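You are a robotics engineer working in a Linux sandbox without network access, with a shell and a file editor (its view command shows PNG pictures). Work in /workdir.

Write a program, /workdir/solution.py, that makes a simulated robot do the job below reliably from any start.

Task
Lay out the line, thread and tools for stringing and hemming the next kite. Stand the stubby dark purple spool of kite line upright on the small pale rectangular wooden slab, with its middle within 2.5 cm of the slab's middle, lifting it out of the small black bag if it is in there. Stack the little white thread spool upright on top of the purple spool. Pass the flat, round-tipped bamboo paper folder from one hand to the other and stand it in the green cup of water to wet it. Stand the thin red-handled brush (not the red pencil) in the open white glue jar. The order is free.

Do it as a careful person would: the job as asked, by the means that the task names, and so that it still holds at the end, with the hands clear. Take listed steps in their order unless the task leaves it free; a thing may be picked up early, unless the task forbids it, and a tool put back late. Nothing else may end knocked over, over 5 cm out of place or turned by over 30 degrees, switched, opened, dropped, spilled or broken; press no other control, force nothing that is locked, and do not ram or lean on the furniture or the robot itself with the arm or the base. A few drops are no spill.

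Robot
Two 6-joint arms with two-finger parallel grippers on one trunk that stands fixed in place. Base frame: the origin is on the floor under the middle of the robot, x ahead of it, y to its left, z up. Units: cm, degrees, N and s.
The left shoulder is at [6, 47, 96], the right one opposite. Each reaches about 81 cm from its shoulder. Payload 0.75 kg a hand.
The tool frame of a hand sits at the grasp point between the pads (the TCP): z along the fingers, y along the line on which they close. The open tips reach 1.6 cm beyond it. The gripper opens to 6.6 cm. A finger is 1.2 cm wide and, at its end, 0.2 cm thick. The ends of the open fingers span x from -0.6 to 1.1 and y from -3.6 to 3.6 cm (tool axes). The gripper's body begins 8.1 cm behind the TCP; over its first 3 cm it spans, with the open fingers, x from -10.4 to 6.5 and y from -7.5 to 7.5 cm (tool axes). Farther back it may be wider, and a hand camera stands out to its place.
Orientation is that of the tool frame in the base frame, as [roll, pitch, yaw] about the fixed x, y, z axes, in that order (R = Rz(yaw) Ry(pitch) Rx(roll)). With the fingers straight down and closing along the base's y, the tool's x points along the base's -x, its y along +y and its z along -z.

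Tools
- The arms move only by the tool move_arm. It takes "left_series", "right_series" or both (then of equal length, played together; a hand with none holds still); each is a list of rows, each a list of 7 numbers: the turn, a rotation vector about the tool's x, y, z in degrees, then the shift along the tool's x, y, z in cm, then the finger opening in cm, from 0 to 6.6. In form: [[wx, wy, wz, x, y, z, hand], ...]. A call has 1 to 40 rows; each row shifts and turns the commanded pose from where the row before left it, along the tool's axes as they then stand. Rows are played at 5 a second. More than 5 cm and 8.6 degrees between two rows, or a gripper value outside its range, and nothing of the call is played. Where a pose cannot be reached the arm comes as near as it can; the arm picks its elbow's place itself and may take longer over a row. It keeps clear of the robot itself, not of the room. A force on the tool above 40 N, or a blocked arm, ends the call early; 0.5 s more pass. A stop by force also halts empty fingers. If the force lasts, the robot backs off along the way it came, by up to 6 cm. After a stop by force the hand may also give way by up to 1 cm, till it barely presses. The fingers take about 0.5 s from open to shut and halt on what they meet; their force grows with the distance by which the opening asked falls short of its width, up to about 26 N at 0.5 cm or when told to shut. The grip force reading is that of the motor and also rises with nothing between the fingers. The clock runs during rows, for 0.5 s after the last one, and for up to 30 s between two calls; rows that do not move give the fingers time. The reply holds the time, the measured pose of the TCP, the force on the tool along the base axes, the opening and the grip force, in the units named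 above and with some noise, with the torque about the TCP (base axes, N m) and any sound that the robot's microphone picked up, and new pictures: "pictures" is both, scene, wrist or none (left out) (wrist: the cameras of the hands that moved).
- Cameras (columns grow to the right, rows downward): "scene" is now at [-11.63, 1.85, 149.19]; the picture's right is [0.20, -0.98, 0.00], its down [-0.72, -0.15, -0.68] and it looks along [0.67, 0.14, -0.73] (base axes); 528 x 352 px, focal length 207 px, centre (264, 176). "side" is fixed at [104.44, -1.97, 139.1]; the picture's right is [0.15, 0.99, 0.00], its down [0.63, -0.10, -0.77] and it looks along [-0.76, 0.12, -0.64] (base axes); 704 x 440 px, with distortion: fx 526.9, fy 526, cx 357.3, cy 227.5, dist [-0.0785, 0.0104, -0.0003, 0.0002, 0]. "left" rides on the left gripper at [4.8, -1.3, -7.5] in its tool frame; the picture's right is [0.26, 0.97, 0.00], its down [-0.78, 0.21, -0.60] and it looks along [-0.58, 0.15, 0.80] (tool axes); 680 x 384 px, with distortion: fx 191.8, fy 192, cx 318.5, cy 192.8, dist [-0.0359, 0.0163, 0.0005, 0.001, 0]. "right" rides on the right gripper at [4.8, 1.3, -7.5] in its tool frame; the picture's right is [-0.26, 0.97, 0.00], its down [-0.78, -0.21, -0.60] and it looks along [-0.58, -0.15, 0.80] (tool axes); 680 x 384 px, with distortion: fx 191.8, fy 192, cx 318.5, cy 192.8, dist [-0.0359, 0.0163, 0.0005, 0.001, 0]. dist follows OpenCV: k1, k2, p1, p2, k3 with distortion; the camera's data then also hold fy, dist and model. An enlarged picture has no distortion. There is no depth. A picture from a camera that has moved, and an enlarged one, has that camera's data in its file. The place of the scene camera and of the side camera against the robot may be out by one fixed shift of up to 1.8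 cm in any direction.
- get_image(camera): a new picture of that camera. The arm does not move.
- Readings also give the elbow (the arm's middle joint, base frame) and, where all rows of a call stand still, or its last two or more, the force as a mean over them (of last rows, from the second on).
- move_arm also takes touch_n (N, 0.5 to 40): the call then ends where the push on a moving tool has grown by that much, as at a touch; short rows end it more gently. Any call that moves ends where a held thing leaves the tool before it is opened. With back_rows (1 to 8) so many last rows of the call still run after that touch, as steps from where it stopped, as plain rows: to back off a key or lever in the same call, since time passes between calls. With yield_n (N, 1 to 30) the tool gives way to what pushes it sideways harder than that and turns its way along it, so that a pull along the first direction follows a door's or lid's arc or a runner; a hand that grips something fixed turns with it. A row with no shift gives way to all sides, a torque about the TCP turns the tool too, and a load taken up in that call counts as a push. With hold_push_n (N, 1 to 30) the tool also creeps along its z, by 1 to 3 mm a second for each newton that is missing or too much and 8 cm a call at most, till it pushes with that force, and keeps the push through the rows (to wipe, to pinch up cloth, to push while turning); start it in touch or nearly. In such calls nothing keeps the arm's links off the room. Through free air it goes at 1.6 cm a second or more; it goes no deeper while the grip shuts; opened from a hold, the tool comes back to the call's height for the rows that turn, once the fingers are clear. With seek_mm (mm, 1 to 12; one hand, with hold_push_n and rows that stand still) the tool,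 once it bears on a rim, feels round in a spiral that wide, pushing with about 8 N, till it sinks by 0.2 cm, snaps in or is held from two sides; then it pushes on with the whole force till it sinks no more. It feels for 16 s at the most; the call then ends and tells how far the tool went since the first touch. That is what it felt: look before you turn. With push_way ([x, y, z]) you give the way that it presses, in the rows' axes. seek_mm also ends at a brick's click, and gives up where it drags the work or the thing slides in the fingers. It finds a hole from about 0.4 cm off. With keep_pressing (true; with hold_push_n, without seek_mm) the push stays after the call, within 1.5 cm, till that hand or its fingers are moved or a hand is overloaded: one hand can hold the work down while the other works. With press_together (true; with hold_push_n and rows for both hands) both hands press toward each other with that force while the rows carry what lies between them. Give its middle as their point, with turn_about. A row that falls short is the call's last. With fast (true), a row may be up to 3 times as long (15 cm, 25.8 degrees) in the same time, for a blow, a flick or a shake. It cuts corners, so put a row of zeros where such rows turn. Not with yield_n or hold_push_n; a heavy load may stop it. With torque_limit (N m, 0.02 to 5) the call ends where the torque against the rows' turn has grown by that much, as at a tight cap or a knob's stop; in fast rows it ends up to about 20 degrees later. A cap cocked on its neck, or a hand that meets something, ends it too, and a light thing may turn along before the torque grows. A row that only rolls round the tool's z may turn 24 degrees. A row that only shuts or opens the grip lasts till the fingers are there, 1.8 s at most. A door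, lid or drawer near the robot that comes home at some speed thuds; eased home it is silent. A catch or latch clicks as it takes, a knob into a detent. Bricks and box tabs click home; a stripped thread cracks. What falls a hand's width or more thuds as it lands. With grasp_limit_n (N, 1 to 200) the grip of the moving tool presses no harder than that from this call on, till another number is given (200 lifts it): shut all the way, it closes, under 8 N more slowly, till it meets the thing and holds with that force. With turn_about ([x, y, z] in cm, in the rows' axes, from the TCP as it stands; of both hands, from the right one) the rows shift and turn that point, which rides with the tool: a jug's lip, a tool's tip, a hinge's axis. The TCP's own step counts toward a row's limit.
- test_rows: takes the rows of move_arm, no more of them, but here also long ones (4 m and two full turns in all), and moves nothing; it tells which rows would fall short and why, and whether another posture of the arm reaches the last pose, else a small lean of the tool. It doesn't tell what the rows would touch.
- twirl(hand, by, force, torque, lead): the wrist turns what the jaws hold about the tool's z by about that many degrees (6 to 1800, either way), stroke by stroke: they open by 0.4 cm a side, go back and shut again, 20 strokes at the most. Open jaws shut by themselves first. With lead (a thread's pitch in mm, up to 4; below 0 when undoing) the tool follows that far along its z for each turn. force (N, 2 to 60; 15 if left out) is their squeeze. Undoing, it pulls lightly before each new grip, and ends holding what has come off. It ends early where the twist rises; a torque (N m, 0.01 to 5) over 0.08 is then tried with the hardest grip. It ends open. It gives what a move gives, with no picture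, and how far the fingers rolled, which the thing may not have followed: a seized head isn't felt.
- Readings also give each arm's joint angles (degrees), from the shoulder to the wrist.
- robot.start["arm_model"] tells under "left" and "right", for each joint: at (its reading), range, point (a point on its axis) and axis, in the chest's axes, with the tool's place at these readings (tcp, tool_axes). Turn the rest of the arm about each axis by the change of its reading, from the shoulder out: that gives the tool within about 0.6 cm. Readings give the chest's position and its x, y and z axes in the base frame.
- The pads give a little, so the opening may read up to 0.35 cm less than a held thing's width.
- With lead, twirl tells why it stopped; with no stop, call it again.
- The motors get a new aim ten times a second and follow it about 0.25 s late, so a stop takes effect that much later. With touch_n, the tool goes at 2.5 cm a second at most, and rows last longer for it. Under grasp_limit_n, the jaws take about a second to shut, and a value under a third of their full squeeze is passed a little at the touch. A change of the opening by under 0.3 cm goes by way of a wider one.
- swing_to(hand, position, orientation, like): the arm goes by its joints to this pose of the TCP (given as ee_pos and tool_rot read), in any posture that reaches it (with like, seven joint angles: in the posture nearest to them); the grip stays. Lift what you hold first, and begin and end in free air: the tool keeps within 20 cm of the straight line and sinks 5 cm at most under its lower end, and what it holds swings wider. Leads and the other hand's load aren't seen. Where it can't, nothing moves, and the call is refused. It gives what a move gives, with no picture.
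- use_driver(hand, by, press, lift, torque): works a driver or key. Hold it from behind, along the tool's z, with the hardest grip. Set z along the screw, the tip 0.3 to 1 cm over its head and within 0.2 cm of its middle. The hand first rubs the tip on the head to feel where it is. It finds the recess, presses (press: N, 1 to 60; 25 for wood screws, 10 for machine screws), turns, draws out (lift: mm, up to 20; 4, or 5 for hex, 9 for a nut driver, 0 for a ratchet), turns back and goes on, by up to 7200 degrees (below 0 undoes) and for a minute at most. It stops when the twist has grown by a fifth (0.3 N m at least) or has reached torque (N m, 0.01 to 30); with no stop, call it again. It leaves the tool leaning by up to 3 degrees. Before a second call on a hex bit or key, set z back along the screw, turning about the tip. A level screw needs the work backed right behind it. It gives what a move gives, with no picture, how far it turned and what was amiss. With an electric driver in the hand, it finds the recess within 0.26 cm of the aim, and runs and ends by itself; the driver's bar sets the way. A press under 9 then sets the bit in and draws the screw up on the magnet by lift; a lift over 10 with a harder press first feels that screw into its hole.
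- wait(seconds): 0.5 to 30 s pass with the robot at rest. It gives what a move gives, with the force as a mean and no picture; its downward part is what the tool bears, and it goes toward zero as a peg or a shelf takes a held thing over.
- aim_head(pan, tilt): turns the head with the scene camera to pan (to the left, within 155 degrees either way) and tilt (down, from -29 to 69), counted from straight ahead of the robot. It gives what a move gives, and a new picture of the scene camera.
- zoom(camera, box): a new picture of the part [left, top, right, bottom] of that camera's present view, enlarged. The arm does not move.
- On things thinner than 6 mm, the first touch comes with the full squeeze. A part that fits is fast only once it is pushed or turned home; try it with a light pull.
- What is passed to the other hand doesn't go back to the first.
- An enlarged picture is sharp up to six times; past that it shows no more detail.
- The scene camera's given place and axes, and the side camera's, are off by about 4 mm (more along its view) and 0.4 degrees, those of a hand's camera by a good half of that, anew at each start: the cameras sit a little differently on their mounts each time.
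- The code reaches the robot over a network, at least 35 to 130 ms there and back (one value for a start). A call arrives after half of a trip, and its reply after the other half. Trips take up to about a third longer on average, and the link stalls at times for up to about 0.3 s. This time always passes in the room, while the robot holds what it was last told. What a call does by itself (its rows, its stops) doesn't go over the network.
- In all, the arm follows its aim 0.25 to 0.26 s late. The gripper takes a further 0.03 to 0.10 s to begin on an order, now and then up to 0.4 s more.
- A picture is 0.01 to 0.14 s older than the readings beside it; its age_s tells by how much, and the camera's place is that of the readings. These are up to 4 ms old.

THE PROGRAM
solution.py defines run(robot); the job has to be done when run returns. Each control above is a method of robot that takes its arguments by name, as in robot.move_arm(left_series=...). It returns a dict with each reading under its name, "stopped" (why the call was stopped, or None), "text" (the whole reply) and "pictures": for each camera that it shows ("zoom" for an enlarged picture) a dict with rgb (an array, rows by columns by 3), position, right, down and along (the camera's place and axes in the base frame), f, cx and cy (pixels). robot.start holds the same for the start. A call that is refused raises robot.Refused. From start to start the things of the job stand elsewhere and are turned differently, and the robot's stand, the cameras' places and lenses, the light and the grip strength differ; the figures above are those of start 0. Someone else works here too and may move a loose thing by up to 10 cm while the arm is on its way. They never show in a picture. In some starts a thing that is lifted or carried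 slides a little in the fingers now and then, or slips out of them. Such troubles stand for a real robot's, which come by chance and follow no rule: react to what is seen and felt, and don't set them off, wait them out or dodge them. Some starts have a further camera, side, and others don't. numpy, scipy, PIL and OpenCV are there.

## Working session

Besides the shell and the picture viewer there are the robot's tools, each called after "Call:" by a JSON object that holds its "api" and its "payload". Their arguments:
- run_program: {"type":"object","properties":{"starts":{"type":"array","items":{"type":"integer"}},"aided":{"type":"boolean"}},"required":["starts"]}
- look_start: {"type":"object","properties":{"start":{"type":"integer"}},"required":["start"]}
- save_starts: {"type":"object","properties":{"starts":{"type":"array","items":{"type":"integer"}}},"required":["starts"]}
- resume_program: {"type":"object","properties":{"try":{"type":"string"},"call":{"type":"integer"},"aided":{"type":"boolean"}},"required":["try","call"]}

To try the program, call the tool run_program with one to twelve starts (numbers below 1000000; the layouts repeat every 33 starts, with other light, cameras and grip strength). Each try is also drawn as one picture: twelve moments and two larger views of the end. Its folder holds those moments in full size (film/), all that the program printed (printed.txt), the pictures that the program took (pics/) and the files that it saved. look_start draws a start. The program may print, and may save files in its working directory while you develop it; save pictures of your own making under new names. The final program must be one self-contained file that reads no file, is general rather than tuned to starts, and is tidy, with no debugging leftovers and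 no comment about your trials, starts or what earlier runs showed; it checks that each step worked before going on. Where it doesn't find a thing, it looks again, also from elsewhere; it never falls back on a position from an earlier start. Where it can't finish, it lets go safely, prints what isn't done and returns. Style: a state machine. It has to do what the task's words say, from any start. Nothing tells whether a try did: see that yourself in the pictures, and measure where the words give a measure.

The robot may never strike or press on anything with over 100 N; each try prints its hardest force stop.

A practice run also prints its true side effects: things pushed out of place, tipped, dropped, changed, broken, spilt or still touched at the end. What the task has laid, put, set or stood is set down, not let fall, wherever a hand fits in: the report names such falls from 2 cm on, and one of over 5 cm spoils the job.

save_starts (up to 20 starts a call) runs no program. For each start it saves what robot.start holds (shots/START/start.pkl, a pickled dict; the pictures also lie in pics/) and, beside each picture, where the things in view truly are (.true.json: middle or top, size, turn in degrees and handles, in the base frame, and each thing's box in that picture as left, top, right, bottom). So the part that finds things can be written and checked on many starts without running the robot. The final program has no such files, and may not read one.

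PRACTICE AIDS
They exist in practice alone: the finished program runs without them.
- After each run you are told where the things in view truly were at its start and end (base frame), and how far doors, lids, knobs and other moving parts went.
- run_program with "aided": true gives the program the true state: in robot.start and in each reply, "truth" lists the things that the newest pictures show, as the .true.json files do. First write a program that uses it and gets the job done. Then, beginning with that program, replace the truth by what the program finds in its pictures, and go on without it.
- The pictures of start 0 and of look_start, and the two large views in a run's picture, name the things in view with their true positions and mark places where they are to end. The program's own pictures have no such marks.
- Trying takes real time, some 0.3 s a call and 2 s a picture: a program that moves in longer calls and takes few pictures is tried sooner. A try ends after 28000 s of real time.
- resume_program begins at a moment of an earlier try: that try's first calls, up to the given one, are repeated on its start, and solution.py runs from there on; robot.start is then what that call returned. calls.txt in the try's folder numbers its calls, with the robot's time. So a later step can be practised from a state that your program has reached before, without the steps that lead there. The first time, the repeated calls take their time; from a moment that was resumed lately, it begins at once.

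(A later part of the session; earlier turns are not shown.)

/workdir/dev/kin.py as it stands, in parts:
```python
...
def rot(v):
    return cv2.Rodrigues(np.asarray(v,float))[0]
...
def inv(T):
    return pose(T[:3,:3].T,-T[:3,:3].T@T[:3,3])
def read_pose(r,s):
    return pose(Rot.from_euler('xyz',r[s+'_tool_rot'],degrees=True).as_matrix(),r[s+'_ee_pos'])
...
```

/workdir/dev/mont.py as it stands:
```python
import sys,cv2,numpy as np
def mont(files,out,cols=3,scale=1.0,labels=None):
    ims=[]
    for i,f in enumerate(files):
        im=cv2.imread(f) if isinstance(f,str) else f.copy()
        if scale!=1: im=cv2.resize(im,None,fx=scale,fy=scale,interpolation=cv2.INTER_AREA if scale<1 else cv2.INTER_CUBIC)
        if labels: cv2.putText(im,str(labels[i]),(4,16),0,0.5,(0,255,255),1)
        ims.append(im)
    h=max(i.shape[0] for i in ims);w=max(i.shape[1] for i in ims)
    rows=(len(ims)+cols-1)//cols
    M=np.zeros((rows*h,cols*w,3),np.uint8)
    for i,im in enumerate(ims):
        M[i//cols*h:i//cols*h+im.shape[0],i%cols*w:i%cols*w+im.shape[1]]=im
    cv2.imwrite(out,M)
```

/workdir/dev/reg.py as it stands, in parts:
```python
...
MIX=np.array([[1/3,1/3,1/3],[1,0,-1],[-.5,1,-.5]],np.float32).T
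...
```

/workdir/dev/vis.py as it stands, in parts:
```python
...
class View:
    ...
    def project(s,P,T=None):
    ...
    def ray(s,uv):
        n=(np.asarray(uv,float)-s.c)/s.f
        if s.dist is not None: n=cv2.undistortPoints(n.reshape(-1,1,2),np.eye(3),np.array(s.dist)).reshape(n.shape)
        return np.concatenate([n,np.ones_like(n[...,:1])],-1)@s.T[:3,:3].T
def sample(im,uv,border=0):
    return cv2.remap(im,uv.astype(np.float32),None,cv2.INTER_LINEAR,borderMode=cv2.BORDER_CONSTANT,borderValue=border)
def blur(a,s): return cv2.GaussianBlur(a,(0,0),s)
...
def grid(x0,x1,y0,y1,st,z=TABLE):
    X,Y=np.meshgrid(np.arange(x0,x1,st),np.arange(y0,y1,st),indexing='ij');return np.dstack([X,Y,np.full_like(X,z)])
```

View /tmp/a.jpg

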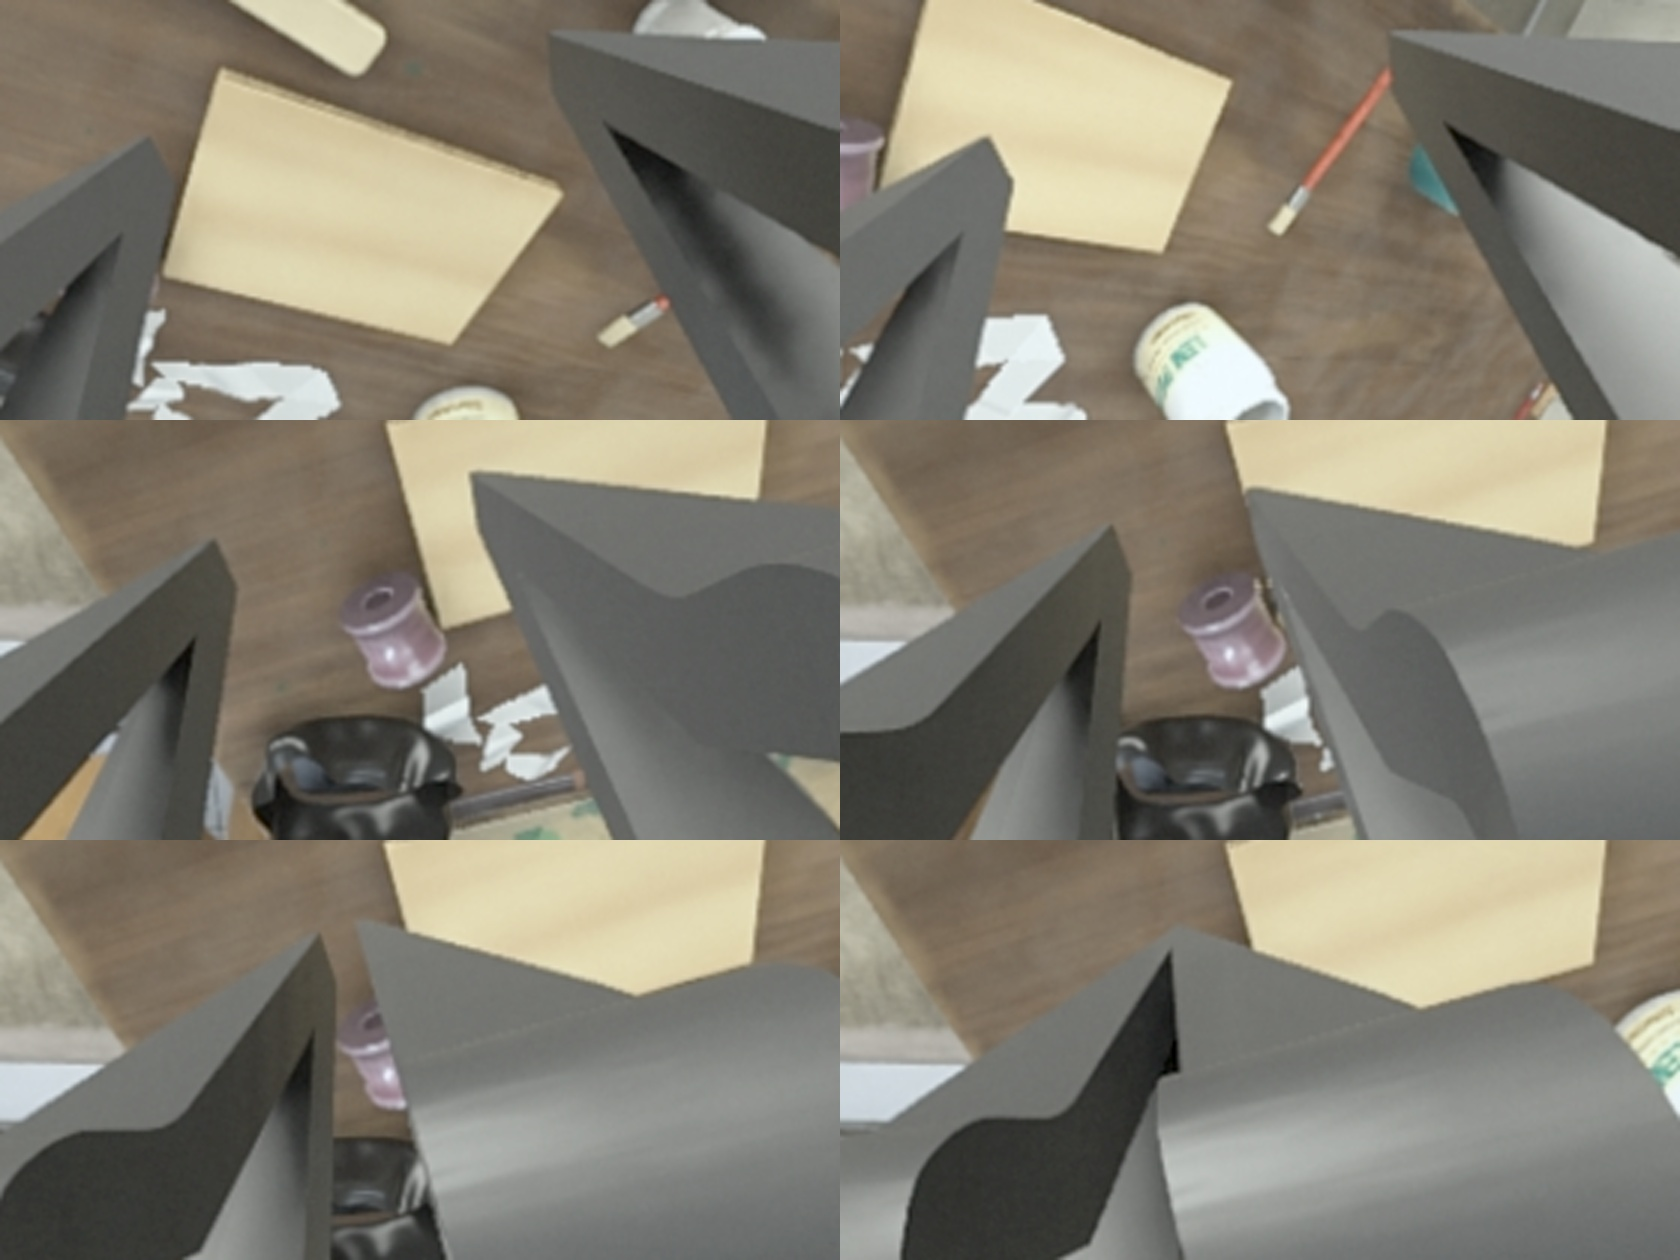

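```bash
cd /workdir/dev; cat > t5.py <<'E'
from reg import *
import pickle
from mont import mont
np.set_printoptions(precision=3,suppress=True,linewidth=200,sign=' ',floatmode='fixed')
ST=[pickle.load(open(f'../shots/{S}/start.pkl','rb')) for S in range(40)]
for side in('left','right'):
    X=np.array([inv(read_pose(s,side))@View(s['pictures'][side]).T for s in ST]);print(X.mean(0)[:3],X.std(0).max())
def tv(s,side):
    v=View(s['pictures'][side]);v.T=inv(read_pose(s,side))@v.T;return v
v=tv(ST[14],'right')
def px(p):return np.array(p)/3+[200,120]-0.5
def tri(a,b,w=6.6):
    ra,rb=v.ray(px(a)),v.ray(px(b));t,res=np.linalg.lstsq(np.c_[-ra,rb],[0,w,0],rcond=None)[:2]
    return v.T[:3,3]+ra*t[0],v.T[:3,3]+rb*t[1]
print('A',*tri((150,138),(551,31)));print('B',*tri((172,180),(553,90)))
print('A far by motion',*tri((150,138),(319,933-840),2.95));print('A near',*tri((358,920-840),(551,31),2.95))
def onplane(p,y):
    r=v.ray(px(p));return v.T[:3,3]+r*(y-v.T[1,3])/r[1]
y0,y1=[p[1] for p in tri((150,138),(551,31))]
print('lower',onplane((140,420),y0),onplane((740,420),y1),'upper inner',onplane((0,262),y0),onplane((840,135),y1))
# outer ridge: intersection of the two sight planes
n0=np.cross(v.ray(px((150,138))),v.ray(px((0,220))))*[1,-1,1];n1=np.cross(v.ray(px((551,31))),v.ray(px((840,42))))
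d=np.cross(n0,n1);print('ridge dir',d/-d[2])
m=np.mean([s['pictures']['right']['rgb'] for s in ST],0)
cv2.imwrite('/tmp/a.jpg',cv2.resize((255*(m/255)**.6).astype(np.uint8)[...,::-1],None,fx=2,fy=2))
E
python3 t5.py
```

```text
[[ 0.256 -0.776 -0.577  4.762]
 [ 0.967  0.205  0.153 -1.259]
 [-0.000 -0.597  0.803 -7.468]] 0.03826748237722547
[[-0.256 -0.776 -0.577  4.770]
 [ 0.967 -0.205 -0.153  1.279]
 [ 0.000 -0.597  0.803 -7.521]] 0.06371368139819951
A [ 1.241 -3.276  0.928] [ 1.335  3.323  0.967]
B [ 0.358 -3.305  0.968] [ 0.364  3.295  0.971]
A far by motion [ 1.260 -3.253  0.885] [ 1.292 -0.303  0.898]
A near [ 1.357  0.350  0.866] [ 1.374  3.300  0.873]
lower [-0.906 -3.276 -3.038] [-0.159  3.323 -4.668] upper inner [ 2.073 -3.276 -3.140] [ 2.822  3.323 -4.899]
ridge dir [ 0.145  0.653 -1.000]
```

View /tmp/a.jpg

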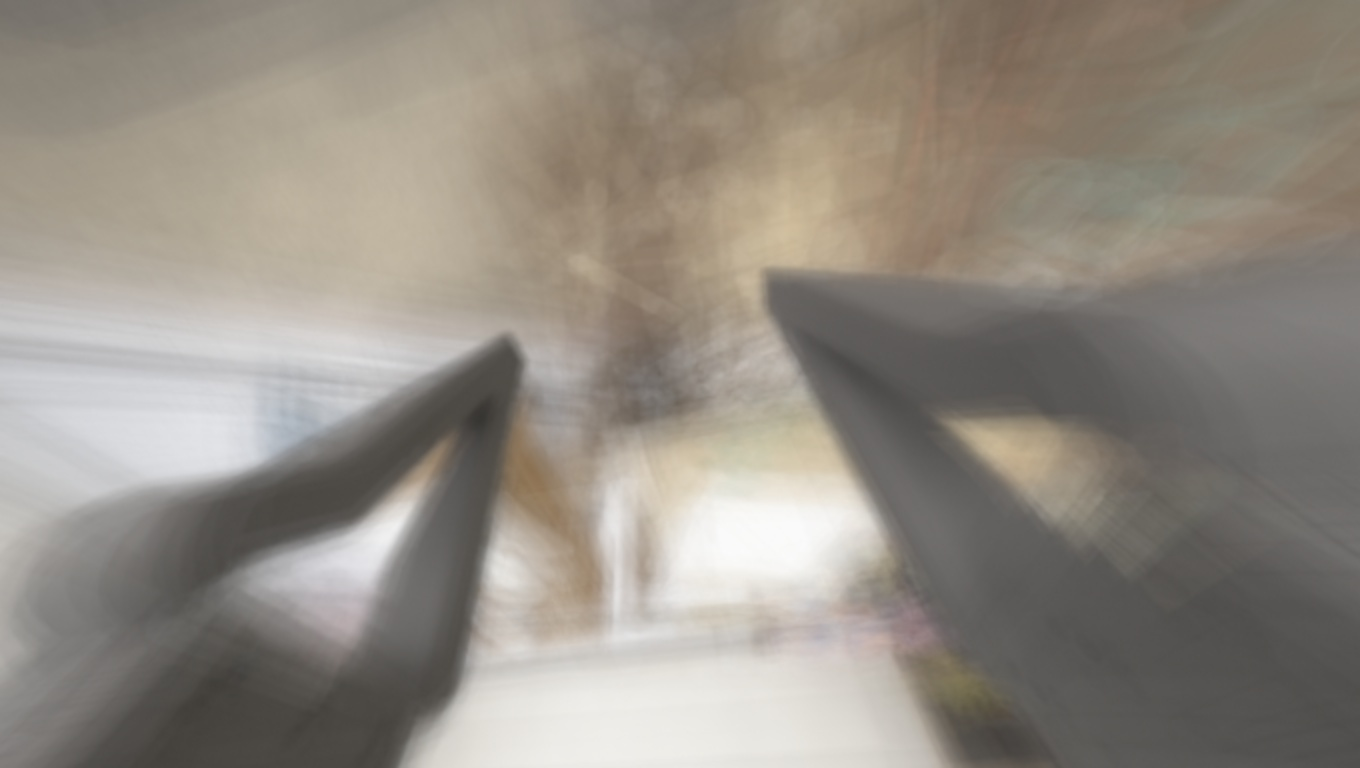

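```bash
cd /workdir/dev; cat > t6.py <<'E'
from reg import *
import pickle,json
np.set_printoptions(precision=2,suppress=True,linewidth=200,sign=' ',floatmode='fixed')
ST=[pickle.load(open(f'../shots/{S}/start.pkl','rb')) for S in range(40)]
rng=np.random.default_rng(0)
def climb(f,x,sd,n=200,rounds=7,shrink=0.55):
    x=np.array(x,float);sd=np.array(sd,float)
    for i in range(rounds):
        X=x+rng.normal(size=(n,len(x)))*sd;X[0]=x;s=f(X);x=X[s.argmax()];sd=sd*shrink
    return x,s.max()
def edges(sh):
    ax,bx,z,lo,rx,ry,oy=sh;E=[]
    for s in(-1,1):
        A=np.array([ax,3.3*s,z]);B=np.array([bx,3.3*s,z]);A2=A+[0,oy*s,0]
        for p,q,n in((A,B,10),(B,B+[lo*4,0,-4],20),(A2,A2+[rx*3,ry*3*s,-3],20)):
            E.append(np.stack([p+(q-p)*np.linspace(.08,.92,n)[:,None],np.tile((q-p)/np.linalg.norm(q-p),(n,1))],1))
    return np.concatenate(E)
def score(v,E,X,d):
    P=E[:,0]+X[:,None];uv=v.project(P);t=v.project(P+E[:,1]*.05)-uv;n=t[...,::-1]*[1,-1]/np.linalg.norm(t,axis=-1,keepdims=True)
    g=np.linalg.norm(sample(v.c3,uv+d*n)-sample(v.c3,uv-d*n),axis=-1)
    return np.sqrt(g).mean(-1)
V=[]
for s in ST:
    for side in('left','right'):
        v=View(s['pictures'][side]);v.T=inv(read_pose(s,side))@v.T;v.c3=blur(np.sqrt(v.rgb.astype(np.float32))@MIX*np.float32([1,2,2]),1.0);V.append(v)
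sh=np.array([.95,0.02,1.45,-.2,.145,.65,0.]);O=np.zeros((80,3))
sh[3]=-0.2
for it in range(5):
    E=edges(sh)
    for i,v in enumerate(V):
        O[i]=climb(lambda X:score(v,E,X,2.5),[0,0,0],[.2,.2,.3],1000,2)[0]
        O[i]=climb(lambda X:score(v,E,X,1),O[i],[.05,.05,.1])[0]
    m=np.median(O,0)*[1,0,1];O-=m;sh[:2]+=m[0];sh[2]+=m[2]
    sh,sc=climb(lambda S:np.array([np.mean([score(v,edges(s),o[None],1) for v,o in zip(V[::2][:15]+V[1::2][:15],np.r_[O[::2][:15],O[1::2][:15]])]) for s in S]),sh,[.03,.03,.03,.02,.02,.03,.03],25,6,.7)
    print(np.round(sh,3).tolist(),sc,O.std(0),O[::2].mean(0),O[1::2].mean(0),np.abs(O).max(0))
for S in(0,7,12,14):print(S,-O[2*S],-O[2*S+1])
E
python3 t6.py
cat > t7.py <<'E'
from reg import *
import pickle,json
np.set_printoptions(precision=2,suppress=True,linewidth=200,sign=' ',floatmode='fixed')
for cam in(['scene'],['left','right']):
  R={}
  for S in range(40):
   st=pickle.load(open(f'../shots/{S}/start.pkl','rb'))
   for k in cam:
    v=View(st['pictures'][k]);c=v.log@MIX;G=grid(32,55,-18,35,0.5);uv=v.project(G);a=sample(blur(c,1),uv,-9).reshape(-1,3);a=a[(a[:,0]>0)&(a[:,1]>.25)]
    ref=np.median(a,0);R.setdefault('wood abs',[]).append(ref)
    if k!='scene':R.setdefault('finger',[]).append(np.median(c[320:380,(20 if k=='left' else 600):][:,:60].reshape(-1,3),0)-ref)
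    for t in json.load(open(f'../shots/{S}/pics/000_{k}.true.json'))['things']:
        l,tp,r,b=t['box'];u,w=int((l+r)/2),int((tp+b)/2)
        if t['name']=='rinse cup' and k=='scene':w=int(tp*.3+b*.7)
        if t['name']=='line spool' and k=='scene':w=int(tp*.7+b*.3);u=int(l*.3+r*.7)
        p=c[max(w-1,0):w+2,max(u-1,0):u+2].reshape(-1,3)
        R.setdefault(t['name'],[]).append((p[p[:,1].argmax()] if 'brush' in t['name'] else np.median(p,0))-ref)
  print(cam)
  for n,a in R.items():
    if len(a)>3:print('%20s'%n,len(a),*np.percentile(a,[3,15,50,85,97],axis=0).T)
E
python3 t7.py
```

```text
[0.9, -0.098, 1.578, -0.185, 0.147, 0.634, -0.027] 1.5549066 [ 0.23  0.15  0.29] [ 0.00 -0.05  0.03] [-0.00  0.09 -0.08] [ 0.58  0.32  0.86]
[0.906, -0.092, 1.577, -0.185, 0.147, 0.634, -0.027] 1.5571082 [ 0.23  0.15  0.29] [-0.00 -0.05  0.02] [-0.01  0.09 -0.08] [ 0.58  0.32  0.88]
[0.908, -0.129, 1.584, -0.163, 0.155, 0.611, -0.034] 1.5595248 [ 0.23  0.15  0.29] [-0.00 -0.05  0.02] [-0.01  0.09 -0.08] [ 0.57  0.32  0.86]
[0.903, -0.134, 1.572, -0.163, 0.155, 0.611, -0.034] 1.5617391 [ 0.23  0.15  0.29] [-0.00 -0.05  0.03] [-0.00  0.09 -0.08] [ 0.57  0.32  0.85]
[0.903, -0.134, 1.579, -0.163, 0.155, 0.611, -0.034] 1.5616702 [ 0.23  0.15  0.29] [ 0.00 -0.05  0.02] [-0.00  0.09 -0.08] [ 0.56  0.32  0.84]
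0 [-0.05 -0.13 -0.16] [ 0.15 -0.13  0.32]
7 [-0.28  0.07 -0.24] [-0.23 -0.04  0.31]
12 [ 0.05 -0.07 -0.10] [ 0.04  0.15  0.14]
14 [-0.25  0.04  0.17] [-0.42 -0.04  0.57]Traceback (most recent call last):
  File "/workdir/dev/t7.py", line 13, in <module>
    l,tp,r,b=t['box'];u,w=int((l+r)/2),int((tp+b)/2)
             ~^^^^^^^
KeyError: 'box'
```

```bash
cd /workdir/dev; sed -i "s/        l,tp,r,b=t\['box'\]/        if 'box' not in t:continue\n        l,tp,r,b=t['box']/" t7.py; python3 t7.py
cat > t8.py <<'E'
from reg import *
import pickle
from mont import mont
# rectified close-ups for reading off shapes (1 cm = 50 px)
def side_view(v,c,w=9,h=14):
    d=c-v.T[:3,3];d/=np.linalg.norm(d);r=np.cross(d,[0,0,1]);r/=np.linalg.norm(r);u=np.cross(r,d)
    a,b=np.meshgrid(np.arange(-w/2,w/2,.02),np.arange(h/2,-h/2,-.02))
    im=cv2.remap(v.rgb,v.project(c+a[...,None]*r+b[...,None]*u).astype(np.float32),None,cv2.INTER_CUBIC)[...,::-1].copy()
    im[::50,::5]=(255,255,0);im[::5,::50]=(255,255,0);print('elev',np.degrees(np.arcsin(-d[2])));return im
def Z(S):return [View(r['pictures']['zoom']) for n,k,r,c in pickle.load(open(f'../runs/004_start{S}/log.pkl','rb'))[1] if n=='zoom']
a,b,c=Z(12),Z(14),Z(7)
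def top(v,c,yaw,l=19,w=4):
    x,y=np.meshgrid(np.arange(-l/2,l/2,.02),np.arange(w/2,-w/2,-.02));R=rot([0,0,np.radians(yaw)])
    im=cv2.remap(v.rgb,v.project(c+np.dstack([x,y,0*x])@R.T).astype(np.float32),None,cv2.INTER_CUBIC)[...,::-1].copy()
    im[::50,::5]=(255,255,0);im[::5,::50]=(255,255,0);return im
A=np.array
r1=np.hstack([side_view(a[6],A([53.5,24,76.4])),side_view(b[6],A([40.2,29.2,76.1]),10),np.vstack([side_view(a[4],A([41.9,-10.8,74.7]),7,7),side_view(b[2],A([33.1,5.7,73.9]),7,7)]),np.vstack([side_view(b[4],A([50.1,-12.8,73.9]),7,7),side_view(c[2],A([37.2,-11.5,73.9]),7,7)])])
r2=np.hstack([top(a[1],A([35.9,-27.3,72.4]),-30,16),top(c[5],A([49.1,8.4,72.15]),-178,18)])
cv2.imwrite('/tmp/a.jpg',np.vstack([np.pad(r1,((0,0),(0,50),(0,0))),r2]))
E
python3 t8.py
```

```text
['scene']
            wood abs 40 [ 4.10  4.21  4.33  4.41  4.47] [ 0.40  0.45  0.49  0.54  0.59] [-0.02 -0.01  0.01  0.03  0.03]
          line spool 40 [ 0.30  0.65  0.91  1.11  1.18] [-0.61 -0.57 -0.52 -0.48 -0.41] [-0.07 -0.05 -0.03 -0.02 -0.00]
    dye sample board 40 [ 0.67  0.77  0.85  0.93  0.98] [-0.07 -0.04  0.01  0.03  0.04] [ 0.07  0.07  0.07  0.08  0.09]
        thread spool 40 [ 0.83  0.92  1.08  1.22  1.29] [-0.49 -0.47 -0.44 -0.41 -0.39] [-0.01 -0.01 -0.00  0.00  0.01]
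 bamboo paper folder 40 [ 0.78  0.85  0.93  1.01  1.07] [-0.18 -0.17 -0.15 -0.13 -0.12] [ 0.04  0.05  0.05  0.06  0.06]
           rinse cup 40 [-0.09  0.08  0.34  0.66  0.75] [-1.22 -1.17 -1.12 -1.03 -0.67] [ 0.12  0.32  0.35  0.37  0.37]
          glue brush 40 [-0.68 -0.50 -0.28 -0.01  0.12] [ 0.33  0.40  0.51  0.69  0.81] [-0.26 -0.22 -0.18 -0.16 -0.12]
            glue jar 40 [-0.20  0.92  1.16  1.32  1.37] [-0.53 -0.52 -0.46 -0.42 -0.35] [-0.03 -0.02 -0.01  0.01  0.03]
        paper offcut 144 [ 0.92  1.00  1.08  1.15  1.20] [-0.50 -0.48 -0.46 -0.44 -0.43] [-0.02 -0.01 -0.01 -0.00  0.00]
      small open bag 32 [-0.89 -0.49 -0.14  0.41  0.78] [-0.61 -0.56 -0.51 -0.40 -0.34] [-0.22 -0.08 -0.04 -0.02  0.02]
elev 45.69963415057662
elev 50.20039647644624
elev 53.052393959626116
elev 58.3823296557585
elev 49.38978475832871
elev 55.624705412742905
numpy/_core/fromnumeric.py:3860: RuntimeWarning: Mean of empty slice.
  return _methods._mean(a, axis=axis, dtype=dtype,
numpy/_core/_methods.py:136: RuntimeWarning: invalid value encountered in divide
  ret = um.true_divide(
Traceback (most recent call last):
  File "/workdir/dev/t7.py", line 18, in <module>
    R.setdefault(t['name'],[]).append((p[p[:,1].argmax()] if 'brush' in t['name'] else np.median(p,0))-ref)
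                                         ~~~~~~~~~~~~~^^
ValueError: attempt to get argmax of an empty sequence
```

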